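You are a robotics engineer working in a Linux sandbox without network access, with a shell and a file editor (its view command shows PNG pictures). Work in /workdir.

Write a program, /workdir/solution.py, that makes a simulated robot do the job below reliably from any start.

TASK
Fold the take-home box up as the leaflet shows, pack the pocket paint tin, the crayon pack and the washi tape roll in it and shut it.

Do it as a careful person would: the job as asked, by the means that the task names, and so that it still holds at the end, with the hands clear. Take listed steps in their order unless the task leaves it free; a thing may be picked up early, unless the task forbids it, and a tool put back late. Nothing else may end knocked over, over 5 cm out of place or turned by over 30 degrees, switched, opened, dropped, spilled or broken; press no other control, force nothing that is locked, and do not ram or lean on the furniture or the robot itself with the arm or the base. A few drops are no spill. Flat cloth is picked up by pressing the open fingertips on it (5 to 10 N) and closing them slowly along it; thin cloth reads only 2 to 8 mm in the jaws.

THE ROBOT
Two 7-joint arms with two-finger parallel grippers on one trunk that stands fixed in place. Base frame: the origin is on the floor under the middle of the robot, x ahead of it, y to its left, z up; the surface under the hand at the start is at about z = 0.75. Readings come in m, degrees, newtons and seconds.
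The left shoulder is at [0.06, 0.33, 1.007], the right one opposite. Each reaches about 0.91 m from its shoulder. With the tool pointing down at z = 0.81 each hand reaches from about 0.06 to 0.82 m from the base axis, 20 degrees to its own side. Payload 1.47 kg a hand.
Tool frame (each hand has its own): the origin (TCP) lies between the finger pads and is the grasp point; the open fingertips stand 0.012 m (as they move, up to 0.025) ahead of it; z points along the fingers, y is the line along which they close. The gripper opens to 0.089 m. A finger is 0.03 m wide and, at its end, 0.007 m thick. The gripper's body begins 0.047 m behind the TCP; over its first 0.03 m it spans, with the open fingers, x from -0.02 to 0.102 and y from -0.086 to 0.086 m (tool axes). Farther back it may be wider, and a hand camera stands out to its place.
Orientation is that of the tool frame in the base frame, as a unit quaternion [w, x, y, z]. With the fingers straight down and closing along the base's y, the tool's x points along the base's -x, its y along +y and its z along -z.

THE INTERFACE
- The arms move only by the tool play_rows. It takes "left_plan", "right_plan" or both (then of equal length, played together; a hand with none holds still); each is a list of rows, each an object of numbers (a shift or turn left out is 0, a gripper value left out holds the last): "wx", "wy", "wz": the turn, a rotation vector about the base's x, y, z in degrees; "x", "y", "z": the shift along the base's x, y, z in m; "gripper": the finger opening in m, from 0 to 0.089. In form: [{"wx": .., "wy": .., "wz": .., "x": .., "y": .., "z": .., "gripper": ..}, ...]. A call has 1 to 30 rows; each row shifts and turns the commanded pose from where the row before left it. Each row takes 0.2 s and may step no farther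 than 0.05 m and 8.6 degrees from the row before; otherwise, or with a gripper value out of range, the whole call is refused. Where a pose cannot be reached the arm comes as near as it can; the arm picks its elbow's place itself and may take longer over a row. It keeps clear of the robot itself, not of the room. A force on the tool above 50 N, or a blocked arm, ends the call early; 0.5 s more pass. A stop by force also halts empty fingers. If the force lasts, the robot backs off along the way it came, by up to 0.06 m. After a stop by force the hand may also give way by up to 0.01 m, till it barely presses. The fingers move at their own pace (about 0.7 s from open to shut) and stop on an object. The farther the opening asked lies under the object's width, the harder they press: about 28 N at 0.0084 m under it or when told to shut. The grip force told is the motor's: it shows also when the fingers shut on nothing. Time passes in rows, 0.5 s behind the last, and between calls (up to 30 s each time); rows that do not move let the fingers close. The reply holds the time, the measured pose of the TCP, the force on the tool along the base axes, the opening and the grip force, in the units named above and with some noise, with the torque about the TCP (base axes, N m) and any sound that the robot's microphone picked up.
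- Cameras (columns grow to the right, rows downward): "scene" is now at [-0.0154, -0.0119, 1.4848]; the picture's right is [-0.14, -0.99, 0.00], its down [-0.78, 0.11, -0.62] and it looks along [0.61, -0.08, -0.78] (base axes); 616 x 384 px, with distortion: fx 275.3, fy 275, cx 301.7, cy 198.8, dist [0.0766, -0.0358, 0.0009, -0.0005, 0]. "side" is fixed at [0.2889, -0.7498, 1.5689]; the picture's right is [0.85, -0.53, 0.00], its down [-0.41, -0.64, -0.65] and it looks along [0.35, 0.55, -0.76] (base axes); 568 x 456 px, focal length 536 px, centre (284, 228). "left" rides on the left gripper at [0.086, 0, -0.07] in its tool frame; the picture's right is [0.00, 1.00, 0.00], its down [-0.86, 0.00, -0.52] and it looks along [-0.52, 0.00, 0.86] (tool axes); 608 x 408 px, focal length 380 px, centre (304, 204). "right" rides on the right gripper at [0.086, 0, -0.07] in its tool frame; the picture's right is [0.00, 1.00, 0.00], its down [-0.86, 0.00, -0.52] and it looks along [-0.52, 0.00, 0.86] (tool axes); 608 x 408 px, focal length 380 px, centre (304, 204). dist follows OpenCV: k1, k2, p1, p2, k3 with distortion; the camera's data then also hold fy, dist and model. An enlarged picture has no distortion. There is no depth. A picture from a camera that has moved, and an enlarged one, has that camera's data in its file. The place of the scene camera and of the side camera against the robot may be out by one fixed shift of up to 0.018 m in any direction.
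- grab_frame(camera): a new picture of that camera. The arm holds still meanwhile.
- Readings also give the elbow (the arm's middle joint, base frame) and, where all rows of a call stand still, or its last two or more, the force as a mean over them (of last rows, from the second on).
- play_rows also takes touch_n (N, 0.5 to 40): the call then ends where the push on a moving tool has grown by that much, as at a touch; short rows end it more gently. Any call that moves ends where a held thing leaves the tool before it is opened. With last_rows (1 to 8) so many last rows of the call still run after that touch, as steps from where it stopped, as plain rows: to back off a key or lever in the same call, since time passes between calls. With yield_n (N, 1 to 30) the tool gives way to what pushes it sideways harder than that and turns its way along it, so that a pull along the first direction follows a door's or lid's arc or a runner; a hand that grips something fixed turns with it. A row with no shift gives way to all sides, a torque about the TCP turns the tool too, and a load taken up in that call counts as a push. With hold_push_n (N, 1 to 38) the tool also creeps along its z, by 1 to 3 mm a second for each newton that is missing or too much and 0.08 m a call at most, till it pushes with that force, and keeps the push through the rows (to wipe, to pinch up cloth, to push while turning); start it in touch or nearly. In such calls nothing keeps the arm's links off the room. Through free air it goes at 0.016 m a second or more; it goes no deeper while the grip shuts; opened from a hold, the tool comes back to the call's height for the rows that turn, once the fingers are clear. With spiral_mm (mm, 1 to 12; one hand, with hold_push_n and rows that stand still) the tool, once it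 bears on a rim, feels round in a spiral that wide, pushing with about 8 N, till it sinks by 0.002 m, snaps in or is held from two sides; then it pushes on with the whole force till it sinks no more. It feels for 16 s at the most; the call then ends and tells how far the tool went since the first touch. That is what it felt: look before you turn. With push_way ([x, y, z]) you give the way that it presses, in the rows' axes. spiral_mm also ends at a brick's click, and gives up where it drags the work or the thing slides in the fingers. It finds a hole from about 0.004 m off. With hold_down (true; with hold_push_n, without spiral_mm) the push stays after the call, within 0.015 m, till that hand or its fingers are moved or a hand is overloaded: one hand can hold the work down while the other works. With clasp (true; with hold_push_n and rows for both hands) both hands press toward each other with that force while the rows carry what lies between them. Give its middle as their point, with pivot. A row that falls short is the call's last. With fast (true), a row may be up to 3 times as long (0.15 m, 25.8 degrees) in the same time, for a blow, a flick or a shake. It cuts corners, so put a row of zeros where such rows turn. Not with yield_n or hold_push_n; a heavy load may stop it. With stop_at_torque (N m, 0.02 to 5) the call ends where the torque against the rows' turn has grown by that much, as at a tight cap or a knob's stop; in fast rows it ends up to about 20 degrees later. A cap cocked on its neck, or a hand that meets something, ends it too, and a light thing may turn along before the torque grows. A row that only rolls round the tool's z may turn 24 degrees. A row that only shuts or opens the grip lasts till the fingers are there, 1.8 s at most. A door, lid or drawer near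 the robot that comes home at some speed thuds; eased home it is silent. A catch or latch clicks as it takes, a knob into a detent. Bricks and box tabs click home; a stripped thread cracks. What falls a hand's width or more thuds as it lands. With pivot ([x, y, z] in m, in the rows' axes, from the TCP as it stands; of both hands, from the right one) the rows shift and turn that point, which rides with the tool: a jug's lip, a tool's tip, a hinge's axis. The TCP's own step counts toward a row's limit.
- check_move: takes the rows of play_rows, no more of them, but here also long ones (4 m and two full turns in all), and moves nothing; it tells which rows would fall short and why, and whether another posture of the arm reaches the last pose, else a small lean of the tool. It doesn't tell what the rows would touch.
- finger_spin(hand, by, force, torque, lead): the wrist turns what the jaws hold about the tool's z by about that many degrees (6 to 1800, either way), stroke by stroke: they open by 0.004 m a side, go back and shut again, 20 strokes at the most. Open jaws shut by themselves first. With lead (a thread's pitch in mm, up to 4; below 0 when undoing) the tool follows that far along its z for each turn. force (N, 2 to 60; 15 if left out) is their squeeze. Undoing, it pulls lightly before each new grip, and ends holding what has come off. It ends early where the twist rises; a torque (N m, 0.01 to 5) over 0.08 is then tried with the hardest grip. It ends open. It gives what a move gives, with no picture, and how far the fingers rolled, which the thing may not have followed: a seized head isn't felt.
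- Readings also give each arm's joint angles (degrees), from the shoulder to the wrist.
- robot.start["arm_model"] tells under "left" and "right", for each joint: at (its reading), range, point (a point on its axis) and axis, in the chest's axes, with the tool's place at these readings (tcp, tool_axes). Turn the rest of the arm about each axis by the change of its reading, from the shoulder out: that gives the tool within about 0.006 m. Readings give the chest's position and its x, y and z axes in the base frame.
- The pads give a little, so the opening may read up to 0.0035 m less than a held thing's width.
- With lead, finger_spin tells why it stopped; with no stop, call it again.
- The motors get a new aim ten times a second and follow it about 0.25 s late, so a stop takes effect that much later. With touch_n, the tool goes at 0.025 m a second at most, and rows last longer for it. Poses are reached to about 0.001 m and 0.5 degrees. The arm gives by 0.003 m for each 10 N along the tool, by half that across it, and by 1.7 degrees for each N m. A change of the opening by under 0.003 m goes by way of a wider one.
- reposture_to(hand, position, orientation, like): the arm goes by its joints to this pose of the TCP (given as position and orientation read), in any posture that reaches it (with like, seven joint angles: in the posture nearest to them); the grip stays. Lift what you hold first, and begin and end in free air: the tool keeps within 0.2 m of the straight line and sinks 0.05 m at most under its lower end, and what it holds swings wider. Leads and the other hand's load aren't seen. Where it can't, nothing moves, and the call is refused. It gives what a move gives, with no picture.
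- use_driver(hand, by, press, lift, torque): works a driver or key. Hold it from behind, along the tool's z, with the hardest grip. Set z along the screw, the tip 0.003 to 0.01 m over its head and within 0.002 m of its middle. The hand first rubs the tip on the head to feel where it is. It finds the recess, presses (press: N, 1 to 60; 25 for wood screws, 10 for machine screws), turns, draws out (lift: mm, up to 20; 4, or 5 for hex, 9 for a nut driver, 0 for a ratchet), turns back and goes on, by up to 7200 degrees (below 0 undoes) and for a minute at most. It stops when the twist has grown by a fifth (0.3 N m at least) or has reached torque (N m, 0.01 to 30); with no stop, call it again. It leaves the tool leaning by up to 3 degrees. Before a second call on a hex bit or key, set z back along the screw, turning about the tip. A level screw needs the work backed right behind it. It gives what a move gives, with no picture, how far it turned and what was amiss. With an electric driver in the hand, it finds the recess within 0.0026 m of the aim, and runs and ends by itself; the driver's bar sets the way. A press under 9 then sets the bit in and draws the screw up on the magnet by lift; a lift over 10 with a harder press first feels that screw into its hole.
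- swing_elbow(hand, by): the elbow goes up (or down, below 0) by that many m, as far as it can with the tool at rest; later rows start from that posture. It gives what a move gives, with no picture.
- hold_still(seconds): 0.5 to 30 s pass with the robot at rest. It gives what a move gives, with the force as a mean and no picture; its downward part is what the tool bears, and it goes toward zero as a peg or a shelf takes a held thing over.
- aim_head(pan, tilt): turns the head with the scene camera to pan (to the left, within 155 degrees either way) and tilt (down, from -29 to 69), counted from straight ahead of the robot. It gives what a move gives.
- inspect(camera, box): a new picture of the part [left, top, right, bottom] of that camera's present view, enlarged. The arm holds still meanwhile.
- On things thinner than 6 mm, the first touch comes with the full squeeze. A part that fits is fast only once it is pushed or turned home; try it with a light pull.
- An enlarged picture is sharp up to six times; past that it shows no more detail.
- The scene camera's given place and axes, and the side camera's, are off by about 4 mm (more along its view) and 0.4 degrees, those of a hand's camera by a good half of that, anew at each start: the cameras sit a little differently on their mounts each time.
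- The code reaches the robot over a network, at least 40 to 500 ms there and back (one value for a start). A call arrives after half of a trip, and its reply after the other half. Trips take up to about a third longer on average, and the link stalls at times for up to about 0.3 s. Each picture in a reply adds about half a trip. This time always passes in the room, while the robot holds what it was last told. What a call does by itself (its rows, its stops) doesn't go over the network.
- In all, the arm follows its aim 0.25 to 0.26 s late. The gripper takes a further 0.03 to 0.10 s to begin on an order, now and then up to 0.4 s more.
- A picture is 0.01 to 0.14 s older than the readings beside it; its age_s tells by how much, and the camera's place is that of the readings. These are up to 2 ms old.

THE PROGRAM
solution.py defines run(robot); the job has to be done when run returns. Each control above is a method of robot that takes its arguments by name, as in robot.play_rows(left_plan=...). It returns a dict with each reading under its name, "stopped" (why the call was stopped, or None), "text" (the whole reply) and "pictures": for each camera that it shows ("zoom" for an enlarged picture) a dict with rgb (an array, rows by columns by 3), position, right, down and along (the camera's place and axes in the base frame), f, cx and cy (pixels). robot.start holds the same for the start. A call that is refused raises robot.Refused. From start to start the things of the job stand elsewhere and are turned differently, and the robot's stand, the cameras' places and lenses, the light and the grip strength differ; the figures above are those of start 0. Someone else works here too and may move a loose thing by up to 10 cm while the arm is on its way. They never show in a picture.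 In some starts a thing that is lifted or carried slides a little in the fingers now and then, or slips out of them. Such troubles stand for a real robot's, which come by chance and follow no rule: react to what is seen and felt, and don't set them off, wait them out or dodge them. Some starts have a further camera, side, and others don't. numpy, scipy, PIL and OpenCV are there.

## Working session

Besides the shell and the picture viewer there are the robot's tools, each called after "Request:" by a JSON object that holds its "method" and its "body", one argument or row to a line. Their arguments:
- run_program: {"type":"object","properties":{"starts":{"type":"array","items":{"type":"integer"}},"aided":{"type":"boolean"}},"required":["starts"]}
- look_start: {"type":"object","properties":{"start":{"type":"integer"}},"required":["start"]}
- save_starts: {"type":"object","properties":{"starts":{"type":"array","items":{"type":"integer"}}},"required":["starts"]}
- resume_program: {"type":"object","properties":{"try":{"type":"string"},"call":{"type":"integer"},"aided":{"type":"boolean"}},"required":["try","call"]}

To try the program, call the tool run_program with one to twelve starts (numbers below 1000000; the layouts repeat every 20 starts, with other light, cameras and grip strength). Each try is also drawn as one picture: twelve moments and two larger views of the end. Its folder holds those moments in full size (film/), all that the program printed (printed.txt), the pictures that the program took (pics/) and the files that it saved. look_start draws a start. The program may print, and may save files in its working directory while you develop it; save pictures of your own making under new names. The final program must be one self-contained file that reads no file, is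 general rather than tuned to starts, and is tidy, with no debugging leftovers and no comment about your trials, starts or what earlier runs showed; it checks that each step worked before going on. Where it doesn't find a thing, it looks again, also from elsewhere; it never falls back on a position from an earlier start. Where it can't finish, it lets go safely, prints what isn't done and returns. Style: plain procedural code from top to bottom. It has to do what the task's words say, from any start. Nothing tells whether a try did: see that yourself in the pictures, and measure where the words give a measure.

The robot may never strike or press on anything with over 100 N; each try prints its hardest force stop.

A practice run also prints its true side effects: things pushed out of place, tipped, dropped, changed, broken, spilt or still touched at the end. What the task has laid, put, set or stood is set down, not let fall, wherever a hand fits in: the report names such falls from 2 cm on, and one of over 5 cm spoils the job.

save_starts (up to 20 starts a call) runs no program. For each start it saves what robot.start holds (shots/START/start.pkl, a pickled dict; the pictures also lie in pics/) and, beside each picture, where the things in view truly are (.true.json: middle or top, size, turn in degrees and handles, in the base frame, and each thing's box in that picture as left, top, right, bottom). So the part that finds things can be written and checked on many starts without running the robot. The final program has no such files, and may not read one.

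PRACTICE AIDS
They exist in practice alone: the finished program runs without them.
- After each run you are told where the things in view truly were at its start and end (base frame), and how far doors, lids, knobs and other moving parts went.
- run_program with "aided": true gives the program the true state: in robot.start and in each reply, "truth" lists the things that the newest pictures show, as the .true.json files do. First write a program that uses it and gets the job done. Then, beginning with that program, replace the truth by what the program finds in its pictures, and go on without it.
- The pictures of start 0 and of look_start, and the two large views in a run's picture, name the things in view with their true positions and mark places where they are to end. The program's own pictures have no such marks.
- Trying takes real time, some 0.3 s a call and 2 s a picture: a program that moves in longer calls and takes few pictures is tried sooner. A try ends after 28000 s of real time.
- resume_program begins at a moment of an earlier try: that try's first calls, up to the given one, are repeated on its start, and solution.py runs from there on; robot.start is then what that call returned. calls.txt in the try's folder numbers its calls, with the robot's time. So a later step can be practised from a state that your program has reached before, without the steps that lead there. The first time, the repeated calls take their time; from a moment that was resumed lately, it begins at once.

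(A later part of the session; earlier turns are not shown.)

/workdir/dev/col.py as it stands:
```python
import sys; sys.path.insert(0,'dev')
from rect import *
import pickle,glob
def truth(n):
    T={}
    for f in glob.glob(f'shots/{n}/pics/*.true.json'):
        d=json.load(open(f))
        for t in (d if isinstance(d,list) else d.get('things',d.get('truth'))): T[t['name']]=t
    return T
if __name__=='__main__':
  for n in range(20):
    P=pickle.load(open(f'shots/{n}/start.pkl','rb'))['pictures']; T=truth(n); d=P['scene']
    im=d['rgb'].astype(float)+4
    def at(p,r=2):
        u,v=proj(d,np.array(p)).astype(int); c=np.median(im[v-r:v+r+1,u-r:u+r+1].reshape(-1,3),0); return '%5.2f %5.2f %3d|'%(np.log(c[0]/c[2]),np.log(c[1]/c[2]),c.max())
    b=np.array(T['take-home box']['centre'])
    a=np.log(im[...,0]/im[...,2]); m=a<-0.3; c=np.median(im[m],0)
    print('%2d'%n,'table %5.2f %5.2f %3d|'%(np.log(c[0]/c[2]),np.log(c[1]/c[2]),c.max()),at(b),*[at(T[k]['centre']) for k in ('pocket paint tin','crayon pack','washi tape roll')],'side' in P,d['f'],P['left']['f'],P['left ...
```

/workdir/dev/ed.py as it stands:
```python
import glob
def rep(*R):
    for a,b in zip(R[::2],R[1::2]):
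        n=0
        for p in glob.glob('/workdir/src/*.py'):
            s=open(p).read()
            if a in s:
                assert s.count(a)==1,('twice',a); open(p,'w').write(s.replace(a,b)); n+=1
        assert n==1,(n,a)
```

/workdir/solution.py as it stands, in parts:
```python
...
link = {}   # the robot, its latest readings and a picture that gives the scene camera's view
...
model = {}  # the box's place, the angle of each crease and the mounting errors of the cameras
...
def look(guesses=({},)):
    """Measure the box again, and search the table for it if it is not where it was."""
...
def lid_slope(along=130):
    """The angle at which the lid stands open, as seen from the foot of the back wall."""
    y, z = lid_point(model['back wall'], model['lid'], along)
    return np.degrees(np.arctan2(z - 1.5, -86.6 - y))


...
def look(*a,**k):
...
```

```bash
cd /workdir && cat src/c_see.py
```

```text
# ---------------------------------------------------------------- seeing the box

def project(shot, points, state):
    """Pixel places of base-frame points, with the camera's mounting errors taken out."""
    error = np.array([state.get((shot['camera'], i), 0.0) for i in range(6)])
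    axes = np.array([shot['right'], shot['down'], shot['along']]).T
    seen = ((points - np.array(shot['position']) * 1000) @ axes - error[:3]) @ turn(error[3:], 1)
    x, y = seen[..., 0] / seen[..., 2], seen[..., 1] / seen[..., 2]
    if shot.get('dist') is not None:
        k1, k2, p1, p2, k3 = shot['dist']
        r2 = x * x + y * y
        scale = 1 + r2 * (k1 + r2 * (k2 + r2 * k3))
        x, y = (x * scale + 2 * p1 * x * y + p2 * (r2 + 2 * x * x), y * scale + 2 * p2 * x * y + p1 * (r2 + 2 * y * y))
    return np.stack([shot['cx'] + shot['f'] * x, shot['cy'] + shot.get('fy', shot['f']) * y], -1) - 0.5


def sample(image, pixels):
    pixels = pixels.astype(np.float32)
    return cv2.remap(image, pixels[..., 0], pixels[..., 1], cv2.INTER_LINEAR)


def hues(shot, gains=1.0):
    """A picture's smoothed colours, and the logarithms of its red and of its green over its blue."""
    rgb = ((cv2.GaussianBlur(shot['rgb'].astype(np.float32), (0, 0), 0.8) + 4) * gains).astype(np.float32)
    return rgb, np.log(rgb[..., 0] / rgb[..., 2]), np.log(rgb[..., 1] / rgb[..., 2])


def colour_gains(shot):
    """The gains that take a camera's colour cast out, judged by the bluest large area, which is the table top."""
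    rgb, warmth, green = hues(shot)
    bluish = (rgb.max(2) > 50) & (warmth < 0.05) & (np.abs(green - 0.55 * warmth - 0.045) < 0.08)
    if bluish.mean() < 0.02:
        return np.ones(3)
    top = bluish & (warmth < np.percentile(warmth[bluish], 15) + 0.12)
    cast = np.array([np.median(warmth[top]) + 0.27, np.median(green[top]) + 0.10, 0])
    return np.exp(cast.mean() - cast)


def sort_colours(shot, camera):
    """Add maps to a picture: 'kind' is 1 on card and -1 on the blue table, 'cut' is high on corrugated edges."""
    if camera not in link['gains']:
        link['gains'][camera] = colour_gains(shot)
    rgb, warmth, green = hues(shot, link['gains'][camera])
    lit = rgb.max(2) > 35
    card = lit & (warmth > 0.38) & (green > 0.4 * warmth - 0.02)
    table = lit & (warmth < -0.03) & (green < 0.02) & (rgb[..., 0] < 185)
    grey = shot['rgb'][..., :2].astype(np.float32).mean(2)
    bright, dark = (cv2.morphologyEx(grey, way, np.ones((5, 5))) for way in (cv2.MORPH_CLOSE, cv2.MORPH_OPEN))
    cut = cv2.GaussianBlur((bright - dark) / (bright + 20) * (rgb[..., 0] - rgb[..., 2] > 10), (0, 0), 1.2)
    red, yellow = (rgb[..., 0] - rgb[..., 1]) / rgb.max(2), (rgb[..., 1] - rgb[..., 2]) / rgb.max(2)
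    items = {'paint tin': (red < -0.22) & (red - yellow / 2 < -0.25) & (yellow < 0.25),
             'crayon pack': (yellow - red / 2 > 0.27) & (yellow > 0.27),
             'tape roll': (red > 0.07) & (yellow < 0.2 * red)}
    return dict(shot, camera=camera, kind=card.astype(np.float32) - table, red_less_blue=rgb[..., 0] - rgb[..., 2],
                cut=cut, **{name: (lit & colour).astype(np.float32) for name, colour in items.items()})


def mark_surroundings(shot):
    """Count what is dark and lies past the edge of the blue top as table too, since the box may overhang there."""
    rows, columns = np.indices(shot['kind'].shape)[..., None]
    rays = ((columns - shot['cx']) * shot['right'] + (rows - shot['cy']) * shot['down']) / shot['f'] + shot['along']
    eye, red = np.array(shot['position']) * 1000, shot['rgb'][..., 0]
    beyond = at_cells(link['table'], eye + rays * (TABLE - eye[2]) / np.minimum(rays[..., 2:], -0.01)) == 0
    shot['kind'][beyond & (red < np.percentile(red * (shot['kind'] > 0), 95) / 2)] = -1
    return shot


def photo(camera):
    return sort_colours(call('grab_frame', camera=camera)['pictures'][camera], camera)


def close_up(points):
    """An enlarged picture from the scene camera that holds these base-frame points."""
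    pixels = project(link['scene'], np.array(points), model)
    height, width = link['scene']['kind'].shape
    middle, half = (pixels.max(0) + pixels.min(0)) / 2, (pixels.max(0) - pixels.min(0)) / 2 + 8
    half = np.array([width, height]) * min(0.5, max(half[0] / width, half[1] / height, 1 / 12))
    middle = np.clip(middle, half, [width, height] - half)
    box = [int(round(value)) for value in (*(middle - half), *(middle + half))]
    return mark_surroundings(sort_colours(call('inspect', camera='scene', box=box)['pictures']['zoom'], 'scene'))


def corners(state):
    """The corners of each panel's two faces in the base frame."""
    return [np.array([(x, y, face) for x, y in PANELS[name][3]]) @ rotation.T + shift
            for name, (rotation, shift) in panel_frames(state).items() for face in (-1.5, 1.5)]


def silhouette(shot, state):
    mask = np.zeros(shot['kind'].shape, np.uint8)
    for polygon in corners(state):
        cv2.fillPoly(mask, [np.round(project(shot, polygon, state) * 8).astype(np.int32)], 1, shift=3)
    return mask


def rim_points():
    """Points along all cut edges: the panel of each, its flat place, and its edge's direction and outward side."""
    outlines = [np.array(outline, np.float32) for _, _, _, outline in PANELS.values()]
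    rim = []
    for number, outline in enumerate(outlines):
        sense = np.sign(cv2.contourArea(outline, oriented=True))
        for start, end in zip(outline, np.roll(outline, -1, 0)):
            length = np.linalg.norm(end - start)
            way = (end - start) / length
            out = np.array([way[1], -way[0]]) * sense
            for point in start + np.outer(np.arange(4, length - 3, 5), way):
                if all(cv2.pointPolygonTest(other, tuple(map(float, point + out)), False) < 0 for other in outlines):
                    rim.append((number, [*point, 0], [*way, 0], [*out, 0]))
    return (np.array(part) for part in zip(*rim))


RIM_PANEL, RIM_POINT, RIM_WAY, RIM_OUT = rim_points()


def rim_places(state, flat):
    rotations, shifts = (np.array(part)[RIM_PANEL] for part in zip(*panel_frames(state).values()))
    return np.einsum('nij,nj->ni', rotations, flat) + shifts


def rim_pixels(shot, state, flat):
    return project(shot, rim_places(state, flat), state)


def facing(shot, state):
    """Which rim points lie on a raised cut face that is turned to the camera and that no panel hides."""
    eye, points = np.array(shot['position']) * 1000, rim_places(state, RIM_POINT)
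    outward = rim_places(state, RIM_POINT + RIM_OUT) - points
    seen = (outward * (eye - points)).sum(1) > 0.55 * np.linalg.norm(eye - points, axis=1)
    seen &= points[:, 2] > TABLE + 10
    for name, (rotation, shift) in panel_frames(state).items():
        start, end = (points + outward - shift) @ rotation, (eye - shift) @ rotation
        share = start[:, 2:] / (start[:, 2:] - end[2])
        hit = (start + share * (end - start))[:, :2]
        within = (hit > np.min(PANELS[name][3], 0)) & (hit < np.max(PANELS[name][3], 0)) & (share > 0) & (share < 1)
        seen &= ~within.all(1)
    return seen


def likeness(shot, state):
    """How well the box in this state explains the picture's card and cut edges."""
    pixels = rim_pixels(shot, state, RIM_POINT)[facing(shot, state), None]
    score = (silhouette(shot, state) * shot['kind']).sum()
    if len(pixels):
        cut = sample(cv2.dilate(shot['cut'], np.ones((5, 5))), pixels)
        score += 700 * ((np.minimum(cut, 0.35) - 0.15) * (sample(shot['kind'], pixels) > 0)).sum()
    return score


def peaks(profiles, wanted):
    """For each row, how far its highest wanted value lies from the middle, and that value."""
    rows, heights = np.arange(len(profiles)), profiles * wanted
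    best = np.clip(np.argmax(heights, 1), 1, profiles.shape[1] - 2)
    before, peak, after = (profiles[rows, best + i] for i in (-1, 0, 1))
    fine = np.clip((before - after) / np.minimum(2 * (before + after - 2 * peak), -1e-6), -1, 1)
    return best + fine - profiles.shape[1] // 2, heights.max(1)


def match_rim(shot, span):
    """Pair the model's rim with steps from card to table, or with cut edges where card lies before card."""
    pixels = rim_pixels(shot, model, RIM_POINT)
    way, out, up = (rim_pixels(shot, model, RIM_POINT + step) - pixels for step in (RIM_WAY, RIM_OUT, [0, 0, 1]))
    normal = way[:, ::-1] * [1, -1] / np.linalg.norm(way, axis=1)[:, None]
    normal *= np.where((normal * out).sum(1) < 0, -1, 1)[:, None]
    flat = RIM_POINT + np.outer(np.sign((normal * up).sum(1)), [0, 0, 1.5])
    beyond = rim_pixels(shot, model, flat) + 3 * normal
    outer = sample(silhouette(shot, model).astype(np.float32), beyond[:, None])[:, 0] < 0.3
    flat[~outer, 2] = 0
    pixels = rim_pixels(shot, model, flat)
    lines = pixels[:, None] + np.arange(-span - 4, span + 5)[:, None] * normal[:, None]
    kind, colour, cut = (sample(shot[name], lines) for name in ('kind', 'red_less_blue', 'cut'))
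    step_at, step = peaks(colour[:, 3:-5] - colour[:, 5:-3], (kind[:, :-8] > 0.5) * (kind[:, 8:] < -0.5))
    ridge_at, ridge = peaks(cut[:, 4:-4], (kind[:, :-8] > 0.5) * (kind[:, 8:] > 0.5))
    good = np.where(outer, step > 8, facing(shot, model) & (ridge > 0.18))
    return flat, normal, pixels + np.where(outer, step_at, ridge_at)[:, None] * normal, good


def fit_model(shots, spreads, spans=(14, 8, 4, 4)):
    """Fit the model's named values, each within its spread, to the pictures. Tells how many rim points agree."""
    keys, prior = list(spreads), np.array([model[key] for key in spreads])
    spread = np.array(list(spreads.values()), float)
    for span in spans:
        matches = [match_rim(shot, span) for shot in shots]

        def misses(values):
            state = {**model, **dict(zip(keys, values))}
            return np.concatenate([((rim_pixels(shot, state, flat) - found) * normal).sum(1)[good]
                                   for shot, (flat, normal, found, good) in zip(shots, matches)])

        values = np.array([model[key] for key in keys])
        miss = misses(values)
        slopes = np.array([(misses(values + nudge) - miss) / 0.05 for nudge in np.eye(len(keys)) * 0.05]).T
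        step = np.zeros(len(keys))
        for _ in range(6):
            weighted = slopes.T / (1 + ((miss + slopes @ step) / (span / 4)) ** 2) / 4
            step = np.linalg.solve(weighted @ slopes + np.diag(spread ** -2),
                                   (prior - values) / spread ** 2 - weighted @ miss)
        model.update(zip(keys, values + step))
    return int((np.abs(miss + slopes @ step) < 2).sum())


# The table from above, in cells of CELL mm: rows run along x, columns along y.
CELL = 3.0
GRID = np.stack(np.meshgrid(np.arange(100, 1100, CELL), np.arange(-1000, 750, CELL), indexing='ij'), -1)


def from_above(shot, image, height=0.0):
    points = np.dstack([GRID, np.full(GRID.shape[:2], TABLE + height)])
    return sample(image, project(shot, points, model))


def cells(polygons):
    """The cells that these polygons in the base frame cover."""
    mask = np.zeros(GRID.shape[:2], np.uint8)
    for polygon in polygons:
        places = (np.array(polygon)[:, :2] - GRID[0, 0])[:, ::-1] / CELL
        cv2.fillPoly(mask, [np.round(places * 8).astype(np.int32)], 1, shift=3)
    return mask


def shadow(shot, polygons):
    """The cells that these polygons hide from the camera."""
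    eye = np.array(shot['position']) * 1000
    return cells([eye + (polygon - eye) * (eye[2] - TABLE) / (eye[2] - polygon[:, 2:]) for polygon in polygons])


def distance_from(mask):
    return np.minimum(cv2.distanceTransform((mask == 0).astype(np.uint8), cv2.DIST_L2, 5), 1000) * CELL


def at_cells(image, points):
    return map_coordinates(image, np.moveaxis(points[..., :2] - GRID[0, 0], -1, 0) / CELL, order=1)


def find_table(shot):
    """The cells of the table top: the hull of the large blue patches."""
    blue = (from_above(shot, shot['kind']) < -0.5).astype(np.uint8)
    _, labels, sizes, _ = cv2.connectedComponentsWithStats(cv2.morphologyEx(blue, cv2.MORPH_OPEN, np.ones((7, 7))))
    areas = sizes[1:, cv2.CC_STAT_AREA]
    patches = np.isin(labels, 1 + np.flatnonzero(areas > 0.15 * areas.max(initial=0))).astype(np.uint8)
    if not patches.any():
        return patches
    return cv2.fillConvexPoly(np.zeros_like(patches), cv2.convexHull(cv2.findNonZero(patches)), 1)


def search_box(shot, yaws):
    """Find the box anywhere on the table, in its present shape, at one of these turns."""
    seen = from_above(shot, shot['kind']) * link['table']
    home, best = np.array([model['x'], model['y']]), -np.inf
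    for yaw in yaws:
        mask = shadow(shot, corners({**model, 'yaw': yaw}))
        left, top, width, height = cv2.boundingRect(mask)
        scores = cv2.matchTemplate(seen, mask[top:top + height, left:left + width].astype(np.float32), cv2.TM_CCORR)
        _, score, _, (column, row) = cv2.minMaxLoc(scores)
        if score > best:
            best, found = score, (*(home + np.array([row - top, column - left]) * CELL), yaw)
    model.update(zip(('x', 'y', 'yaw'), found))


def fit_box(shot, guesses):
    """Fit the box to a picture, from the likeliest of these guesses at crease angles. Tells whether they agree."""
    for number in range(6):
        before = box_pose()
        model.update(max([*guesses, {}] if number else guesses, key=lambda guess: likeness(shot, {**model, **guess})))
        spreads = {name: 4.0 if abs(model[name]) > 1 else 0.1 for name in PANELS if name != 'base'}
        agreeing = fit_model([shot], {'x': 6, 'y': 6, 'yaw': 2, **spreads}, (14, 8, 4))
        if number and np.abs(box_pose() - before).max() < 1:
            break
    return agreeing >= 30 and (shot['kind'][silhouette(shot, model) > 0] < 0).mean() < 0.06


def look(guesses=({},)):
    """Measure the box again, and search the table for it if it is not where it was."""
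    for _ in range(2):
        if fit_box(close_up(np.vstack([polygon for guess in guesses for polygon in corners({**model, **guess})])),
                   guesses):
            return
        search_box(photo('scene'), model['yaw'] + np.arange(-30, 31, 3))
    raise RuntimeError('the box does not look as it should')


def item_outline(name, place, height=0.0):
    length, width = ITEMS[name][:2]
    shape = ([(1, 1), (1, -1), (-1, -1), (-1, 1)] if length > width
             else [(cos(angle), sin(angle)) for angle in range(0, 360, 30)])
    return [(x * length / 2, y * width / 2, 0) for x, y in shape] @ rz(place[2]).T + [*place[:2], TABLE + height]


def find_item(shot, name, mask):
    """The item's place and turn (x, y, yaw) in the base frame, or None if its colour's mask does not show it whole."""
    length, width, height, _ = ITEMS[name]
    coarse = (from_above(shot, mask, height) > 0.4) & (distance_from(link['table']) < 30)
    _, labels = cv2.connectedComponents(cv2.dilate(coarse.astype(np.uint8), np.ones((3, 3))))
    areas = np.bincount(labels[coarse], minlength=1)
    for label in [label for label in np.argsort(-areas)[:4] if areas[label] > 20]:
        patch = GRID[labels == label].mean(0) + np.stack(np.meshgrid(np.arange(-80, 80), np.arange(-80, 80)), -1)
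        pixels = project(shot, np.dstack([patch, np.full((160, 160), TABLE + height)]), model)
        fine = cv2.morphologyEx((sample(mask, pixels) > 0.5).astype(np.uint8), cv2.MORPH_OPEN, np.ones((3, 3)))
        fine = (fine > 0) & (at_cells((labels == label).astype(np.float32), patch) > 0.1)
        if not fine.any():
            continue
        middle, sizes, yaw = cv2.minAreaRect(patch[fine].astype(np.float32))
        extra = np.array([max(sizes) - length, min(sizes) - width])
        if extra.min() > -9 and extra.max() < 25:
            # The item's walls show on the camera's side only, so its top is measured from the other side.
            yaw += 90 * (sizes[0] < sizes[1])
            axes = rz(yaw)[:2, :2]
            view = (middle - np.array(shot['position'][:2]) * 1000) @ axes
            return np.array([*(middle + axes @ (np.clip(view / 30, -1, 1) * np.maximum(extra, 0) / 2)), yaw])
    return None


def find_items(shot):
    """The places of the items in a picture. The print on one that is found is left out of the search for the next."""
    places, free = {}, np.ones_like(shot['kind'])
    for name, (_, _, height, _) in ITEMS.items():
        place = find_item(shot, name, shot[name] * free)
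        if place is not None:
            places[name] = place
            cv2.fillConvexPoly(free, np.int32(project(shot, item_outline(name, place, height), model)), 0)
    return places
```

```bash
cd /workdir && cat src/d_survey.py src/e_items.py; cat dev/build.py
```

```text
# ---------------------------------------------------------------- finding things and making room

def find_blank():
    """Find the flat blank, and learn the cameras' mounting errors from views of it all round."""
    stow_both()
    for pan, tilt in ((-8, 55), (-25, 50), (10, 50)):
        call('aim_head', pan=pan, tilt=tilt)
        link['scene'] = photo('scene')
        link['table'] = find_table(link['scene'])
        search_box(link['scene'], range(-60, 61, 3))
        if fit_model([link['scene']], {'x': 30, 'y': 30, 'yaw': 5}, (4, 4, 3)) > 100:
            break
    else:
        raise RuntimeError('the blank was not found')
    shots = []
    for yaw in (-90, -180, -270):
        rotation = rz(yaw - model['yaw']) @ DOWN
        move('right', [tips(rotation[:, 0] * (30 if yaw == -180 else 80) + [0, 0, 240], rotation, 89)], step=45)
        settle('right')
        shots.append(photo('right'))
    stow('right')
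    scene = close_up(np.vstack(corners(model)))
    fit_model(shots, {'x': 30, 'y': 30, 'yaw': 2}, (50, 30, 16, 10))
    fit_model([scene], {('scene', i): 15 for i in range(3)}, (30, 16, 8))
    spreads = {'x': 10, 'y': 10, 'yaw': 1}
    spreads.update({('right', i): 2.0 if i < 3 else 0.25 for i in range(6)})
    spreads.update({('scene', i): 15.0 if i < 3 else 0.4 for i in range(6)})
    if fit_model([scene, *shots], spreads, (10, 6, 4, 3)) < 300:
        raise RuntimeError('the cameras do not agree on the blank')
    link['scene'] = photo('scene')
    link['table'] = find_table(link['scene'])


def locate_items():
    """Look for the items: from the head, beside the box and then all over the table, and then from the left hand."""
    x, y, places = model['x'], model['y'], {}
    stow_both()
    for middle, half in (((x, y + 270), 200), ((x, y), 150), ((x + 150, y + 330), 130), ((x - 60, y + 330), 130),
                         ((x + 150, y + 150), 130), ((x, y + 500), 200), ((x, y - 300), 250)):
        if len(places) < len(ITEMS):
            view = [(middle[0] + dx, middle[1] + dy, TABLE) for dx in (-half, half) for dy in (-half, half)]
            places = {**find_items(close_up(view)), **places}
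    for spot in ((x, y), (400, 200), (550, 200)):
        if len(places) < len(ITEMS):
            approach('left', [(np.array([*spot, TABLE + 250]), rz(90) @ DOWN, 89)])
            settle('left')
            places.update(find_items(photo('left')))
            stow('left')
    if len(places) < len(ITEMS):
        raise RuntimeError('no ' + ' and no '.join(name for name in ITEMS if name not in places) + ' is to be seen')
    return places


def item_radius(name):
    length, width = ITEMS[name][:2]
    return np.hypot(length, width) / 2 if length > width else length / 2


def placed(points, poses):
    """Points in box coordinates as they would lie in the base frame for each pose (x, y, yaw) of the box."""
    points, poses = np.array(points, float), np.array(poses, float)[:, None]
    c, s = cos(poses[..., 2]), sin(poses[..., 2])
    return np.stack([poses[..., 0] + c * points[:, 0] - s * points[:, 1],
                     poses[..., 1] + s * points[:, 0] + c * points[:, 1]], -1)


def obstacle_distance(places):
    """For each cell, how far it is from anything on the table that is neither the box nor an item."""
    shot = photo('scene')
    known = shadow(shot, corners(model) + [item_outline(name, place, height)
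                                           for name, place in places.items() for height in (0, 19)])
    other = (from_above(shot, shot['kind']) > -0.5) & (link['table'] > 0) & (distance_from(known) > 9)
    return distance_from(cv2.morphologyEx(other.astype(np.uint8), cv2.MORPH_OPEN, np.ones((7, 7))))


def choose_work_pose(clearance, places):
    """The pose of the box that both arms reach best, on the table, clear of the leaflet and near where it lies."""
    poses = np.array([(x, y, yaw) for x in range(340, 621, 10) for y in range(-200, 101, 10)
                      for yaw in range(-10, 11, 2)] + [box_pose()], float)
    cost = (np.linalg.norm(poses[:, :2] - box_pose()[:2], axis=1) / 40) ** 2 + (poses[:, 2] / 5) ** 2
    wrists = {'right': [(160, 35), (140, -110), (-145, -105), (0, -580), (-175, -375), (150, -490)],
              'left': [(140, 110), (0, 225), (0, 53), (32, -27)]}
    for hand, points in wrists.items():
        reach = np.linalg.norm(placed(points, poses) - SHOULDER[hand][:2], axis=-1)
        cost += ((np.maximum(reach - 630, 0) / 5) ** 2 + (np.maximum(245 - reach, 0) / 4) ** 2).sum(1)
    far_edge = [(185, y) for y in range(-120, 121, 30)] + [(110, -200), (110, -290), (0, 235), (0, -400)]
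    cost += (np.maximum(25 - at_cells(clearance, placed(far_edge, poses)).min(1), 0) / 2) ** 2
    inside = distance_from(1 - link['table']) - distance_from(link['table'])
    support = at_cells(inside, placed(PANELS['base'][3] + [(0, 200), (0, -330)], poses))
    cost += (np.maximum(35 - support.min(1), 0) / 1.5) ** 2
    for name, place in places.items():
        offset = place[:2] - poses[:, :2]
        across = offset[:, 0] * cos(poses[:, 2]) + offset[:, 1] * sin(poses[:, 2])
        along = offset[:, 1] * cos(poses[:, 2]) - offset[:, 0] * sin(poses[:, 2])
        cost += 10 * ((along < 260 + item_radius(name)) & (np.abs(across) < 160 + item_radius(name)))
    return poses[np.argmin(cost)]


def make_room():
    """Choose where to fold the box, and move the items that lie in the way there or too far out."""
    places = locate_items()
    look()
    clearance = link['clearance'] = obstacle_distance(places)
    link['work'] = choose_work_pose(clearance, places)
    cramped = np.linalg.norm((from_box((-147, -40, 0)) - SHOULDER['right'])[:2]) < 255
    link['sides'] = (1, -1) if cramped else (-1, 1)
    track = np.linspace(box_pose(), link['work'], 30)
    blank = both_halves([(138, -350), (138, 148), (85, 205)])
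    room = both_halves([(150, -440), (160, 160), (95, 225), (45, 260)])
    from_work = distance_from(cells([*placed(blank, track), *placed(room, track[-1:])]))
    reach = np.linalg.norm(GRID - SHOULDER['left'][:2], axis=-1)
    inside = distance_from(1 - link['table'])
    for name in sorted(ITEMS, key=lambda name: -at_cells(from_work, places[name][None])[0]):
        if (from_work[cells([item_outline(name, places[name])]) > 0].min() > 3
                and at_cells(reach.astype(np.float32), places[name][None])[0] < 690):
            continue
        radius = item_radius(name)
        slack = np.minimum.reduce([from_work - radius, inside - radius, clearance - radius - 50, 660 - reach,
                                   reach - 250, *(np.linalg.norm(GRID - place[:2], axis=-1) - radius - 15
                                                  - item_radius(other) for other, place in places.items()
                                                  if other != name)])
        score = np.minimum(slack, 12) - np.linalg.norm(GRID - places[name][:2], axis=-1) / 100
        if slack.max() < -15:
            raise RuntimeError(f'there is no room to put the {name} aside')
        spot = GRID[np.unravel_index(np.argmax(score), score.shape)]
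        transfer(name, places, spot, 0)
    stow('left')


# ---------------------------------------------------------------- handling the items

class HemmedIn(RuntimeError):
    pass


def distance_from_others(name, places):
    return distance_from(cells([item_outline(other, place) for other, place in places.items() if other != name]))


def room_around(name, places):
    """For each cell, the room that the other items and the box leave. At a wall's height the fingers are thicker."""
    walls = cells([panel for panel in corners(model) if panel[:, 2].max() > TABLE + 12])
    return np.minimum(distance_from_others(name, places), distance_from(walls) - 9)


def choose_grasp(name, places):
    """The left hand's (yaw, lean, roll) and opening for an item; the opening is None if the fingers have no room."""
    (length, width, _, _), place, room = ITEMS[name], places[name], room_around(name, places)
    body = np.array([(x, y, -85) for x in (-20, 40, 102) for y in (-80, 0, 80)])
    choices = []
    for yaw in 30 + (place[2] + np.arange(0, 360, 180 if length > width else 15) - 30) % 360:
        free = {gap: at_cells(room, placed([(x, s * (gap / 2 + y)) for x in (-15, 0, 15) for y in (0, 8) for s in SIDE],
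                                           [(*place[:2], yaw)])).min() for gap in (width + 24, width + 12)}
        gap = width + (24 if free[width + 24] > 4 else 12)
        for lean in (0, 10, -10, 20, -20, 30):
            for roll in (0, 10, -10, 18, -18):
                rotation = rz(yaw) @ ry(lean) @ rx(roll) @ DOWN
                wrist = [*place[:2], TABLE + 60] - 271 * rotation[:, 2]
                leaflet = at_cells(link['clearance'], body @ rotation.T + [*place[:2], 0])
                cost = (abs(lean) + 3 * abs(roll) + abs(yaw - 140) / 30 + 10 * max(0, 8 - free[gap]) - gap
                        + 5 * max(0, np.linalg.norm(wrist - SHOULDER['left']) - 680)
                        + np.maximum(15 - leaflet, 0).sum() + 1000 * (yaw > 290))
                choices.append((cost, (yaw, lean, roll), gap if free[gap] > 2 else None))
    return min(choices, key=lambda choice: choice[0])[1:]


def over(point, height, yaw, lean, roll, gap):
    """The waypoint that has the left fingertips at the right level for an item whose underside is at this height."""
    rotation = rz(yaw) @ ry(lean) @ rx(roll) @ DOWN
    level = TABLE + height + 5 + 13 * abs(sin(lean)) + gap / 2 * abs(sin(roll))
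    return np.array([*point[:2], level]) - rotation[:, 2] * finger_length(gap), rotation, gap


def hover(point, height, yaw, lean, roll, gap):
    """Bring the left hand over a point, turning it the way round that keeps the wrist in its range."""
    position, rotation = aim['left']
    mean_yaw = (yaw + np.degrees(np.arctan2(rotation[1, 0], rotation[0, 0])) + 180) / 2
    goal = over(point, height, yaw, lean, roll, gap)
    move('left', [((position + goal[0]) / 2, over(point, height, mean_yaw, lean, roll, gap)[1], gap), goal], step=45)


def draw_clear(name, places, grasp):
    """Press the fingertips on an item that is hemmed in, and draw it toward the open."""
    room = np.minimum.reduce([room_around(name, places), link['clearance'], distance_from(1 - link['table'])])
    area = GRID[cells([item_outline(name, places[name])]) > 0]
    shifts = [length * np.array([cos(angle), sin(angle), 0]) for angle in range(0, 360, 15) for length in (6, 16, 28)]
    shift = max(shifts, key=lambda shift: np.log(at_cells(room, area + shift[:2]) + 10).sum())
    hover(places[name], 100, *grasp, 24)
    move('left', [over(places[name], 45, *grasp, 24)], step=30)
    if move('left', [over(places[name], 6, *grasp, 24)], step=3, touch_n=3):
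        move('left', [shifted('left', shift)], step=3, hold_push_n=4, push_way=[0, 0, -1])
        places[name] = places[name] + shift
    rise('left', 100)


def release(gap):
    """Open the left hand just so far, and draw it straight back and up."""
    grip('left', gap)
    move('left', [shifted('left', -aim['left'][1][:, 2] * 25)], step=25)
    rise('left', 115)


def pick(name, places):
    """Find the item again from just above it and take it. Tells the hand's yaw, lean and roll."""
    for _ in range(5):
        expected = places[name]
        hover(expected, 100, *choose_grasp(name, places)[0], 80)
        settle('left')
        seen = find_items(photo('left'))
        places.update(seen if name in seen else locate_items())
        if np.linalg.norm(places[name][:2] - expected[:2]) < 15:
            grasp, gap = choose_grasp(name, places)
            if gap:
                break
            draw_clear(name, places, grasp)
    else:
        raise HemmedIn(f'the fingers cannot get at the {name}')
    place, width = places[name], ITEMS[name][1]
    floor = 3 if np.abs(to_box([*place[:2], TABLE])).max() < 80 else 0
    hover(place, 100, *grasp, gap)
    move('left', [over(place, 60, *grasp, gap)], step=30)
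    if move('left', [over(place, floor, *grasp, gap)], step=5, touch_n=5):
        release(gap)
        raise RuntimeError(f'the fingers met something over the {name}')
    grip('left', width - 10)
    if not width - 6 < opening('left') < width + 4:
        release(gap)
        raise RuntimeError(f'the {name} is not in the fingers')
    return grasp


def transfer(name, places, goal, floor):
    """Carry an item to a goal (x, y, yaw) on the table (floor 0) or in the box (floor 3), and see it lie there."""
    yaw, lean, roll = pick(name, places)
    end_yaw = goal[2] + 180 * (goal[2] + 90 < yaw and goal[2] < 102) if floor else yaw
    width, place, top = ITEMS[name][1], places[name], 67 if floor else 32

    def carried(point, height, at_yaw, at_roll=0):
        return (*over(point, height, at_yaw, lean, at_roll, width)[:2], None)

    way = goal[:2] - place[:2]
    rim = goal[:2] - way * min(1, 200 / max(np.linalg.norm(way), 1))
    path = [carried(place, 32, yaw, roll), carried(rim, top, yaw),
            carried((rim + goal[:2]) / 2, top, (yaw + end_yaw) / 2), carried(goal, top, end_yaw)]
    try:
        move('left', path, step=20)
        if opening('left') > width - 6:
            move('left', [carried(goal, floor - 7, end_yaw)], step=4, touch_n=3)
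        if opening('left') <= width - 6:
            raise RuntimeError(f'the {name} slipped out')
        if aim['left'][0][2] > carried(goal, floor + 9, end_yaw)[0][2]:
            move('left', path[::-1], step=20)
            raise RuntimeError(f'something lies where the {name} is to go')
    except RuntimeError:
        if opening('left') > width - 6:
            move('left', [shifted('left', [0, 0, -2 - tips_now('left')[2]])], step=4, touch_n=3)
        raise
    finally:
        release(width + 7)
    move('left', [over(goal, 110, end_yaw, lean, 0, 80)])
    settle('left')
    seen = find_items(photo('left'))
    places.update(seen if name in seen else locate_items())
    if np.linalg.norm(places[name][:2] - goal[:2]) > (12 if floor else 20):
        raise RuntimeError(f'the {name} is not where it was to go')


def spot_in_box(name, places):
    """The pose in the box that is nearest to the item's own spot and leaves room for it and the fingers."""
    length, width, _, spot = ITEMS[name]
    spots = [spot] + [(x, y) for x in range(-32, 33, 4) for y in range(length // 2 - 72, 66 - length // 2, 4)]
    poses = np.array([(*from_box((*point, 0))[:2], model['yaw'] + 90) for point in spots])
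    needed = [(x * length / 4, y * (width / 4 + 4)) for x in range(-2, 3) for y in range(-2, 3)]
    crowding = np.maximum(3 - at_cells(distance_from_others(name, places), placed(needed, poses)), 0).sum(1)
    return poses[np.argmin(20 * crowding + np.linalg.norm(np.array(spots) - spot, axis=1))]


def lies_inside(name, places):
    """Whether an item lies in the box, clear of where the wings and the flap will go."""
    return (np.abs(to_box(item_outline(name, places[name]))[:, :2] + [0, 8]) < (73, 79)).all()


def pack():
    """Set the three items down side by side in the box."""
    slide_box()
    places = locate_items()
    for name in ITEMS:
        if name not in link['packed'] or not lies_inside(name, places):
            with suppress(HemmedIn):
                transfer(name, places, spot_in_box(name, places), 3)
            stow('left')
            look()
            if not lies_inside(name, places):
                raise RuntimeError(f'the {name} does not lie in the box')
            link['packed'].add(name)


import sys,glob,base64,pickle,numpy as np
# usage: build.py final | dev [first=..] [last=..] [retries=..] [from=TRY]
src=''.join(open(f).read() for f in sorted(glob.glob('src/*.py')))
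if sys.argv[1]=='dev':
    o=dict(a.split('=') for a in sys.argv[2:]); opt={k:int(v) for k,v in o.items() if k in('first','last','retries','patch','v')}
    if 'from' in o:
        sts=[]
        for tr in o['from'].split(','):
            fs=glob.glob(f"runs/{tr}/**/state{opt['first']}_*.pkl",recursive=True); fs.sort(key=lambda f:int(f[:-4].split('_')[-1])); f=fs[int(o.get('k',0))]
            st=pickle.load(open(f,'rb')); print('resume',tr,'call',st['n'])
            if 't' not in st:
                import re; st['t']=float(re.search(r'@%d t=(\d+)'%st['n'],open(f'runs/{tr}/printed.txt').read()).group(1))
            if 'gains' not in st['link']:
                G={}; exec(open('dev/off.py').read(),G); G['setgains'](f'runs/{tr}'); st['link']['gains']=G['link']['gains']
            if 'clearance' in st['link']: st['link']['clearance']=np.minimum(st['link']['clearance'],250).astype(np.uint8)
            st['arm']=pickle.load(open('shots/%d/start.pkl'%(int(tr.split('start')[1])%20),'rb'))['arm_model']; sts.append(st)
        opt['state']=base64.b64encode(__import__('zlib').compress(pickle.dumps(sts))).decode()
    src+=open('dev/harness.py').read()+f'OPT={opt!r}\n'
    if 'extra' in o: src+=open(o['extra']).read()
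open('solution.py','w').write(src); compile(src,'s','exec')
```

```bash
cd /workdir && python dev/build.py final && cat dev/rl.py dev/o11.py && ls runs/097_start418 | head -60 && grep -n "far wing" runs/097_start418/looks.txt | cut -c1-200 | head
```

```text
exec(open('dev/off.py').read())
# replay looks: rl.py run:n ...
ims=[]
def gettable(r):
    link.pop('table',0); return find_table(loadpic(sorted(glob.glob(f'runs/{r}/pics/*scene.png'))[-1][:-4],'scene'))
for a in sys.argv[1:]:
    r,n=a.split(':'); setgains(f'runs/{r}'); d=pickle.load(open(glob.glob(f'runs/{r}/look{int(n):04d}.pkl')[0],'rb')); model.update(d['model']); link['table']=np.unpackbits(d['table'])[:GRID[...,0].size].reshape(GRID.shape[:2]) if 'table' in d else gettable(r); sh=mark_surroundings(sort_colours(d['shot'],'scene'))
    sc=[round(likeness(sh,{**model,**g})) for g in d['guesses']]; ok=fit_box(sh,d['guesses'])
    print(a,ok,{k:(round(model[k]),d['truth'].get(k)) for k in d['guesses'][0]},np.array(sc)-max(sc) if len(sc)<30 else ''); ims.append(draw(sh))
ims=[cv2.resize(i,(680,424)) for i in ims]
if len(ims)%2: ims.append(ims[0]*0)
Image.fromarray(np.vstack([np.hstack(ims[i:i+2]) for i in range(0,len(ims),2)])).save('pics/m.png')
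exec(open('dev/off.py').read())
r,n=sys.argv[1].split(':'); name=sys.argv[2]
setgains(f'runs/{r}'); d=pickle.load(open(f'runs/{r}/look{int(n):04d}.pkl','rb')); model.update(d['model']); link['table']=np.unpackbits(d['table'])[:GRID[...,0].size].reshape(GRID.shape[:2]); sh=mark_surroundings(sort_colours(d['shot'],'scene'))
print('prior',model[name],box_pose(),d['guesses'][:2],len(d['guesses']))
for rnd in range(2):
    A=list(range(-40,116,5)); sc=np.array([likeness(sh,{**model,name:a}) for a in A]); print(dict(zip(A,(sc-sc.max()).astype(int).tolist())))
    fit_box(sh,d['guesses']); print(model[name],box_pose())
calls.txt
film
film.png
look0027.pkl
look0066.pkl
look0073.pkl
look0085.pkl
look0099.pkl
look0105.pkl
look0116.pkl
look0117.pkl
look0123.pkl
look0137.pkl
look0151.pkl
look0153.pkl
look0160.pkl
look0166.pkl
look0176.pkl
look0182.pkl
look0189.pkl
look0195.pkl
look0201.pkl
look0219.pkl
look0227.pkl
look0258.pkl
look0264.pkl
look0270.pkl
look0277.pkl
look0291.pkl
look0293.pkl
look0306.pkl
look0319.pkl
look0320.pkl
look0333.pkl
look0340.pkl
look0341.pkl
look0347.pkl
look0360.pkl
look0361.pkl
look0372.pkl
look0379.pkl
look0402.pkl
look0424.pkl
look0445.pkl
look0446.pkl
look0452.pkl
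look0470.pkl
looks.txt
pics
printed.txt
solution.py
state0_0.pkl
state10_319.pkl
state10_340.pkl
state11_360.pkl
state12_372.pkl
state13_445.pkl
state1_25.pkl
state2_65.pkl
state3_99.pkl
40:#10 fold the far wing @319 t=568
44:#10 fold the far wing @340 t=606
```

```bash
cd /workdir && cat dev/harness.py && cat runs/097_start418/printed.txt | cut -c1-220
```

```text
# ======== dev harness
import pickle,base64,traceback
np.set_printoptions(precision=1,suppress=True,linewidth=200)
DEV=dict(n=0,truth={},last=[])
_call,_look,_run=call,look,run
SH={'front wall':'A','wall top':'B','inner wall':'C','far side':'sF','near side':'sN','far front ear':'efF','near front ear':'efN','far back ear':'ebF','near back ear':'ebN','back wall':'bk','lid':'lid','far wing':'wF','near wing':'wN','flap':'fl'}
def tname(k): return 'take-home box '+k.replace('far ','left ').replace('near ','right ').replace('wing','lid wing').replace('flap','lid flap')
DEV['tp']={}
def extra(r,hs):
    out=''
    for h in hs:
        J=r[h+'_joint angles']
        out+=''.join(f' J{i+1}={J[i]:.0f}' for i in (0,2,4,6) if abs(J[i])>168)+(f' J6={J[5]:.0f}' if abs(J[5])<12 or abs(J[5])>115 else '')
    for h in aim:
        J=np.array(r[h+'_joint angles'])
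        if h not in hs and h in DEV and np.abs(J-DEV[h]).max()>1.5: out+=f' idle {h} {DEV[h].round()}->{J.round()}'
        DEV[h]=J
    T={t['name']:t for t in r.get('truth') or []}
    for k,v in SH.items():
        t=T.get(tname(k))
        if t and abs(t['now']-DEV['tp'].get(k,0))>1.5: out+=f" {v}={t['now']:.0f}"; DEV['tp'][k]=t['now']
    return out
def call(control,**a):
    DEV['n']+=1
    r=_call(control,**a)
    if 'left_position' in r:
        fr=[f for f in traceback.extract_stack()[:-1] if f.name not in('f','run','<module>','call','move')][-2:]
        hs=[h for h in aim if h+'_plan' in a or a.get('hand')==h]
        if control not in('grab_frame','inspect'):
            o=[h for h in aim if h not in hs and np.linalg.norm(force(h))>3]
            DEV.setdefault('tr',open('trace.txt','w')) if 'tr' not in DEV else 0
            DEV['tr'].write(f"{DEV['n']} t{r['t']:.0f} {fr[0].name[:10]}.{fr[1].name[:10]}:{fr[1].lineno} "+' '.join(f"{h[0].upper()}{tips_now(h)} F{force(h).round()} g{opening(h):.1f}/{r[h+'_gripper_force']:.0f}" for h in hs+o)+(' STOP '+r['stopped'][:60] if r.get('stopped') else '')+' '.join(re.findall('heard.*',r['text']))+extra(r,hs)+'\n'); DEV['tr'].flush()
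    if r.get('truth'): DEV['last']={t['name']:t for t in r['truth']}
    if r.get('stopped') and 'as much as was asked' not in r['stopped'] and 'held thing' not in r['stopped']: open('stops.txt','a').write(f"{DEV['n']} {a}\n{r['text']}\n")
    for l in r['text'].split('\n'):
        if 'out of reach' in l or 'leant' in l or 'thud' in l: print('  >>',DEV['n'],l[:160]); open('stops.txt','a').write(f"{DEV['n']} {a}\n{r['text']}\n")
    return r
DEV['prev']={}
_fit_box=fit_box
def fit_box(shot,guesses):
    T=DEV['last']
    pickle.dump(dict(shot={k:v for k,v in shot.items() if k in('rgb','position','right','down','along','f','fy','cx','cy','dist','camera')},model=dict(model),guesses=list(guesses),table=np.packbits(link['table']),step=DEV.get('step'),truth={k:T[tname(k)]['now'] for k in SH if T and tname(k) in T}),open(f"look{DEV['n']:04d}.pkl",'wb'))
    return _fit_box(shot,guesses)
def look(*a,**k):
    try: _look(*a,**k)
    finally:
        T=DEV['last']; out=f"  L{DEV['n']} ({model['x']:.0f},{model['y']:.0f},{model['yaw']:.1f})"
        if T and 'take-home box' in T:
            fr=panel_frames(model); A=[];B=[]
            for k in ['base',*SH]:
                t=T.get(tname(k) if k!='base' else 'take-home box')
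                if t and (k=='base' or k in('far side','near side','back wall','front wall','lid')):
                    st={**model,**{q:T[tname(q)]['now'] for q in SH if tname(q) in T}}; R,s_=panel_frames(st)[k]
                    o=np.array(PANELS[k][3]); A.append(to_box(R@[*(o.max(0)+o.min(0))/2,0]+s_)[:2]); B.append(to_box(np.array(t['centre'])*1000)[:2])
            A=np.array(A);B=np.array(B); a=A-A.mean(0); b=B-B.mean(0)
            y=np.degrees(np.arctan2((a[:,0]*b[:,1]-a[:,1]*b[:,0]).sum(),(a*b).sum()+1e-9)); e=B.mean(0)-rz(y)[:2,:2]@A.mean(0)
            out+=f" e({-e[0]:.1f},{-e[1]:.1f},{-y:.1f})"
        for k,v in SH.items():
            t=T.get(tname(k)) if T else None; cur=(model[k],t['now'] if t else None); old=DEV['prev'].get(k,(0,0))
            if abs(cur[0]-old[0])>2 or (t and abs(cur[1]-(old[1] or 0))>2):
                out+=f" {v}={cur[0]:.0f}"+(f"/{cur[1]:.0f}" if t else ''); DEV['prev'][k]=cur
            if t and abs(cur[0]-cur[1])>7:
                out+=f" !{v}={cur[0]:.0f}/{cur[1]:.0f}"
                if OPT.get('patch'): model[k]=cur[1]
        open('looks.txt','a').write(out+'\n')
        if OPT.get('v'): print(out)
def wrap(i,title,step):
    def f(*a):
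        keep={k:v for k,v in link.items() if k in('work','sides','gains','clearance')}
        pickle.dump(dict(model=dict(model),link=keep,n=DEV['n'],t=link['now']['t']),open(f'state{i}_{DEV["n"]}.pkl','wb'))
        out=f"#{i} {title} @{DEV['n']} t={link['now']['t']:.0f}"; open('looks.txt','a').write(out+'\n')
        if OPT.get('v'): print(out)
        DEV['tries']=DEV.get('tries',0)+1 if DEV.get('step')==i else 0; DEV['step']=i
        if DEV['tries']>OPT.get('retries',4): raise SystemExit
        step(*a)
        if i==1: print('  work',link['work'])
    return f
def run(robot):
    global STEPS
    STEPS=[(t,wrap(i,t,s),a) for i,(t,s,a) in enumerate(STEPS)][OPT.get('first',0):OPT.get('last',99)+1]
    if 'state' in OPT:
        st=min(pickle.loads(__import__('zlib').decompress(base64.b64decode(OPT['state']))),key=lambda s:abs(s['t']-robot.start.get('t',s['t']))); DEV['n']=st['n']; OPT['arm']=st['arm']
        def restore():
            if 'left_position' not in link['now']: call('hold_still',seconds=0.5)
            model.update(st['model']); link.update(st['link']); link['scene']=photo('scene'); link['table']=find_table(link['scene']); link['clearance']=link.get('clearance',np.full(GRID.shape[:2],500.)).astype(np.float32)
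        STEPS.insert(0,('restore',restore,()))
        if 'left_position' not in robot.start:
            r=robot.hold_still(seconds=0.5); DEV['n']+=1; robot.start={**robot.start,**r}
        if 'arm_model' not in robot.start: robot.start['arm_model']=OPT['arm']
    try: _run(robot)
    except SystemExit: print('dev stop')
  work [360. -40.  10.]
Could not fold the far wing: the far wing did not come up.
The box is folded, packed and shut.
```

```bash
cd /workdir && python dev/rl.py 097_start418:333 097_start418:340 && python dev/o11.py 097_start418:333 'far wing'; sed -n 36,50p runs/097_start418/looks.txt | cut -c1-200; cat dev/off.py
```

```text
097_start418:333 True {'far wing': (11, None)} [-211    0 -103 -225 -328 -347 -354]
097_start418:340 True {'far wing': (67, None)} [ -130    -9   -54  -114  -160  -147  -102   -28     0   -12  -735 -1773 -2290 -2759 -3142 -3660]
prior 0.08568313311175606 [360.3  -39.52  10.01] [{'far wing': 67}, {'far wing': 0}] 7
{-40: -2596, -35: -2188, -30: -1754, -25: -1329, -20: -991, -15: -604, -10: -298, -5: -133, 0: -97, 5: -120, 10: -200, 15: -253, 20: -322, 25: -374, 30: -425, 35: -448, 40: -444, 45: -451, 50: -451, 55: -425, 60: -394, 65: -336, 70: -286, 75: 0, 80: -305, 85: -1133, 90: -2330, 95: -3104, 100: -3496, 105: -3972, 110: -4449, 115: -4992}
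10.696726769845684 [359.81 -39.66   9.91]
{-40: -3075, -35: -2637, -30: -2190, -25: -1806, -20: -1466, -15: -1060, -10: -717, -5: -409, 0: -155, 5: -25, 10: 0, 15: -20, 20: -40, 25: -92, 30: -114, 35: -132, 40: -123, 45: -133, 50: -114, 55: -95, 60: -55, 65: -14, 70: -29, 75: -821, 80: -1958, 85: -2603, 90: -3147, 95: -3585, 100: -4039, 105: -4867, 110: -5260, 115: -5370}
10.614416781099159 [359.7  -39.61   9.86]
#9 fold the near wing @291 t=510
  L293 (359,-39,9.7)
  L306 (360,-40,9.7) wN=67
  L319 (360,-39,9.9) lid=9 wN=85
#10 fold the far wing @319 t=568
  L320 (360,-40,10.0)
  L333 (360,-40,9.9) lid=5 wF=11
  L340 (360,-40,9.8) wF=67
#10 fold the far wing @340 t=606
  L341 (360,-40,9.7) efN=87
  L347 (360,-40,9.9)
  L360 (360,-40,9.8) lid=9 wF=92
#11 fold the flap @360 t=644
  L361 (361,-40,9.9)
  L372 (361,-40,9.7) fl=57
import sys,glob,json,pickle,time; sys.path.insert(0,'dev')
import numpy as np
from PIL import Image
np.set_printoptions(precision=2,suppress=True,linewidth=200)
for f in sorted(glob.glob('src/[a-y]_*.py')): exec(compile(open(f).read(),f,'exec'))
from col import truth
def loadpic(p,cam):
    d=json.load(open(p+'.json')); d['rgb']=np.array(Image.open(p+'.png').convert('RGB')); return sort_colours(d,cam)
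def truepose(T):
    names={'base':'','front wall':' front wall','back wall':' back wall','far side':' left side','near side':' right side','lid':' lid','wall top':' wall top'}
    A=[];B=[]
    for k,v in names.items():
        t=T.get('take-home box'+v)
        if t:
            o=np.array(PANELS[k][3]); A.append((o.max(0)+o.min(0))/2); B.append(np.array(t['centre'][:2])*1000)
    A=np.array(A);B=np.array(B); a=A-A.mean(0); b=B-B.mean(0)
    y=np.degrees(np.arctan2((a[:,0]*b[:,1]-a[:,1]*b[:,0]).sum(),(a*b).sum()))
    return np.array([*(B.mean(0)-rz(y)[:2,:2]@A.mean(0)),y])
def draw(shot,span=4):
    im=shot['rgb'].copy(); flat,n,found,good=match_rim(shot,span); px=rim_pixels(shot,model,flat)
    for p,g in zip(px,good):
        if 0<=p[0]<im.shape[1]-1 and 0<=p[1]<im.shape[0]-1: im[int(round(p[1])),int(round(p[0]))]=(0,255,0) if g else (255,0,0)
    return im
def reset():
    model.clear(); model.update({k:0.0 for k in PANELS},x=500.0,y=-100.0,yaw=0.0); model.update({(c,i):0.0 for c in ('scene','right') for i in range(6)})
def setgains(d):
    link['gains']={c:colour_gains({'rgb':np.array(Image.open(f'{d}/pics/000_{c}.png').convert('RGB'))}) for c in ('scene','left','right')}
link.setdefault('gains',{})
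```

View /workdir/pics/m.png

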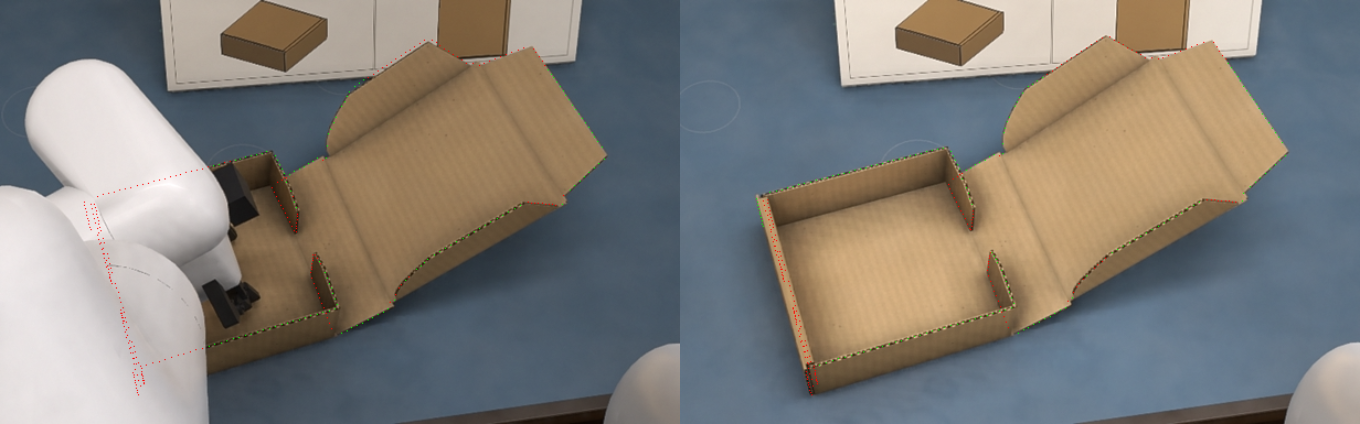

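```bash
cd /workdir && for d in runs/09[0-7]_*; do [ -f $d/looks.txt ] && awk -v d=$d '/^#8/{f=1;next} /^#9/{f=0} f&&/bk=|lid=/{s=s" | "$3" "$4" "$5} END{print d, s}' $d/looks.txt; done | cut -c1-150; for d in runs/08[0-9]_*; do [ -f $d/looks.txt ] && awk -v d=$d '/^#8/{f=1;next} /^#9/{f=0} f&&/bk=|lid=/{s=s" | "$3" "$4" "$5" "$6} END{if(s)print d, s}' $d/looks.txt; done | cut -c1-150 | tail -30
```

```text
runs/090_start30 
runs/091_start30 
runs/093_start307  | efN=86 lid=7  | bk=28  
runs/093_start312  | lid=8   | bk=27  
runs/093_start318  | lid=8   | ebF=83 bk=28 
runs/097_start400  | lid=7   | bk=26 lid=11 
runs/097_start401  | lid=7   | bk=29  
runs/097_start405  | lid=8   | bk=24 lid=11 
runs/097_start406  | lid=8   | bk=29  
runs/097_start409  | lid=8   | bk=29  
runs/097_start410  | lid=8   | ebN=91 bk=29 lid=11
runs/097_start412  | lid=8   | bk=26 lid=10 
runs/097_start413  | lid=8   | bk=29  
runs/097_start415  | efN=86 ebN=80 lid=8 | A=93 bk=4 lid=27
runs/097_start418  | lid=6   | bk=27  
```

```bash
cd /workdir && PYTHONPATH=dev python - <<'EOF'
from ed import rep
rep("""        look([{name: angle} for angle in (67, *range(0, 60, 10))])
""","""        look(link['shapes'])
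""",
"""    if lid_slope() < 22:
        raise RuntimeError('the back wall fell flat again')""","""    if lid_slope() < 22 or model['back wall'] < 12:
        raise RuntimeError('the back wall fell flat again')""")
EOF
python dev/build.py final && awk 'length>120' solution.py; wc -l solution.py; python -m pyflakes solution.py 2>/dev/null; cp solution.py dev/final_v2.py
```

```text
1398 solution.py
```

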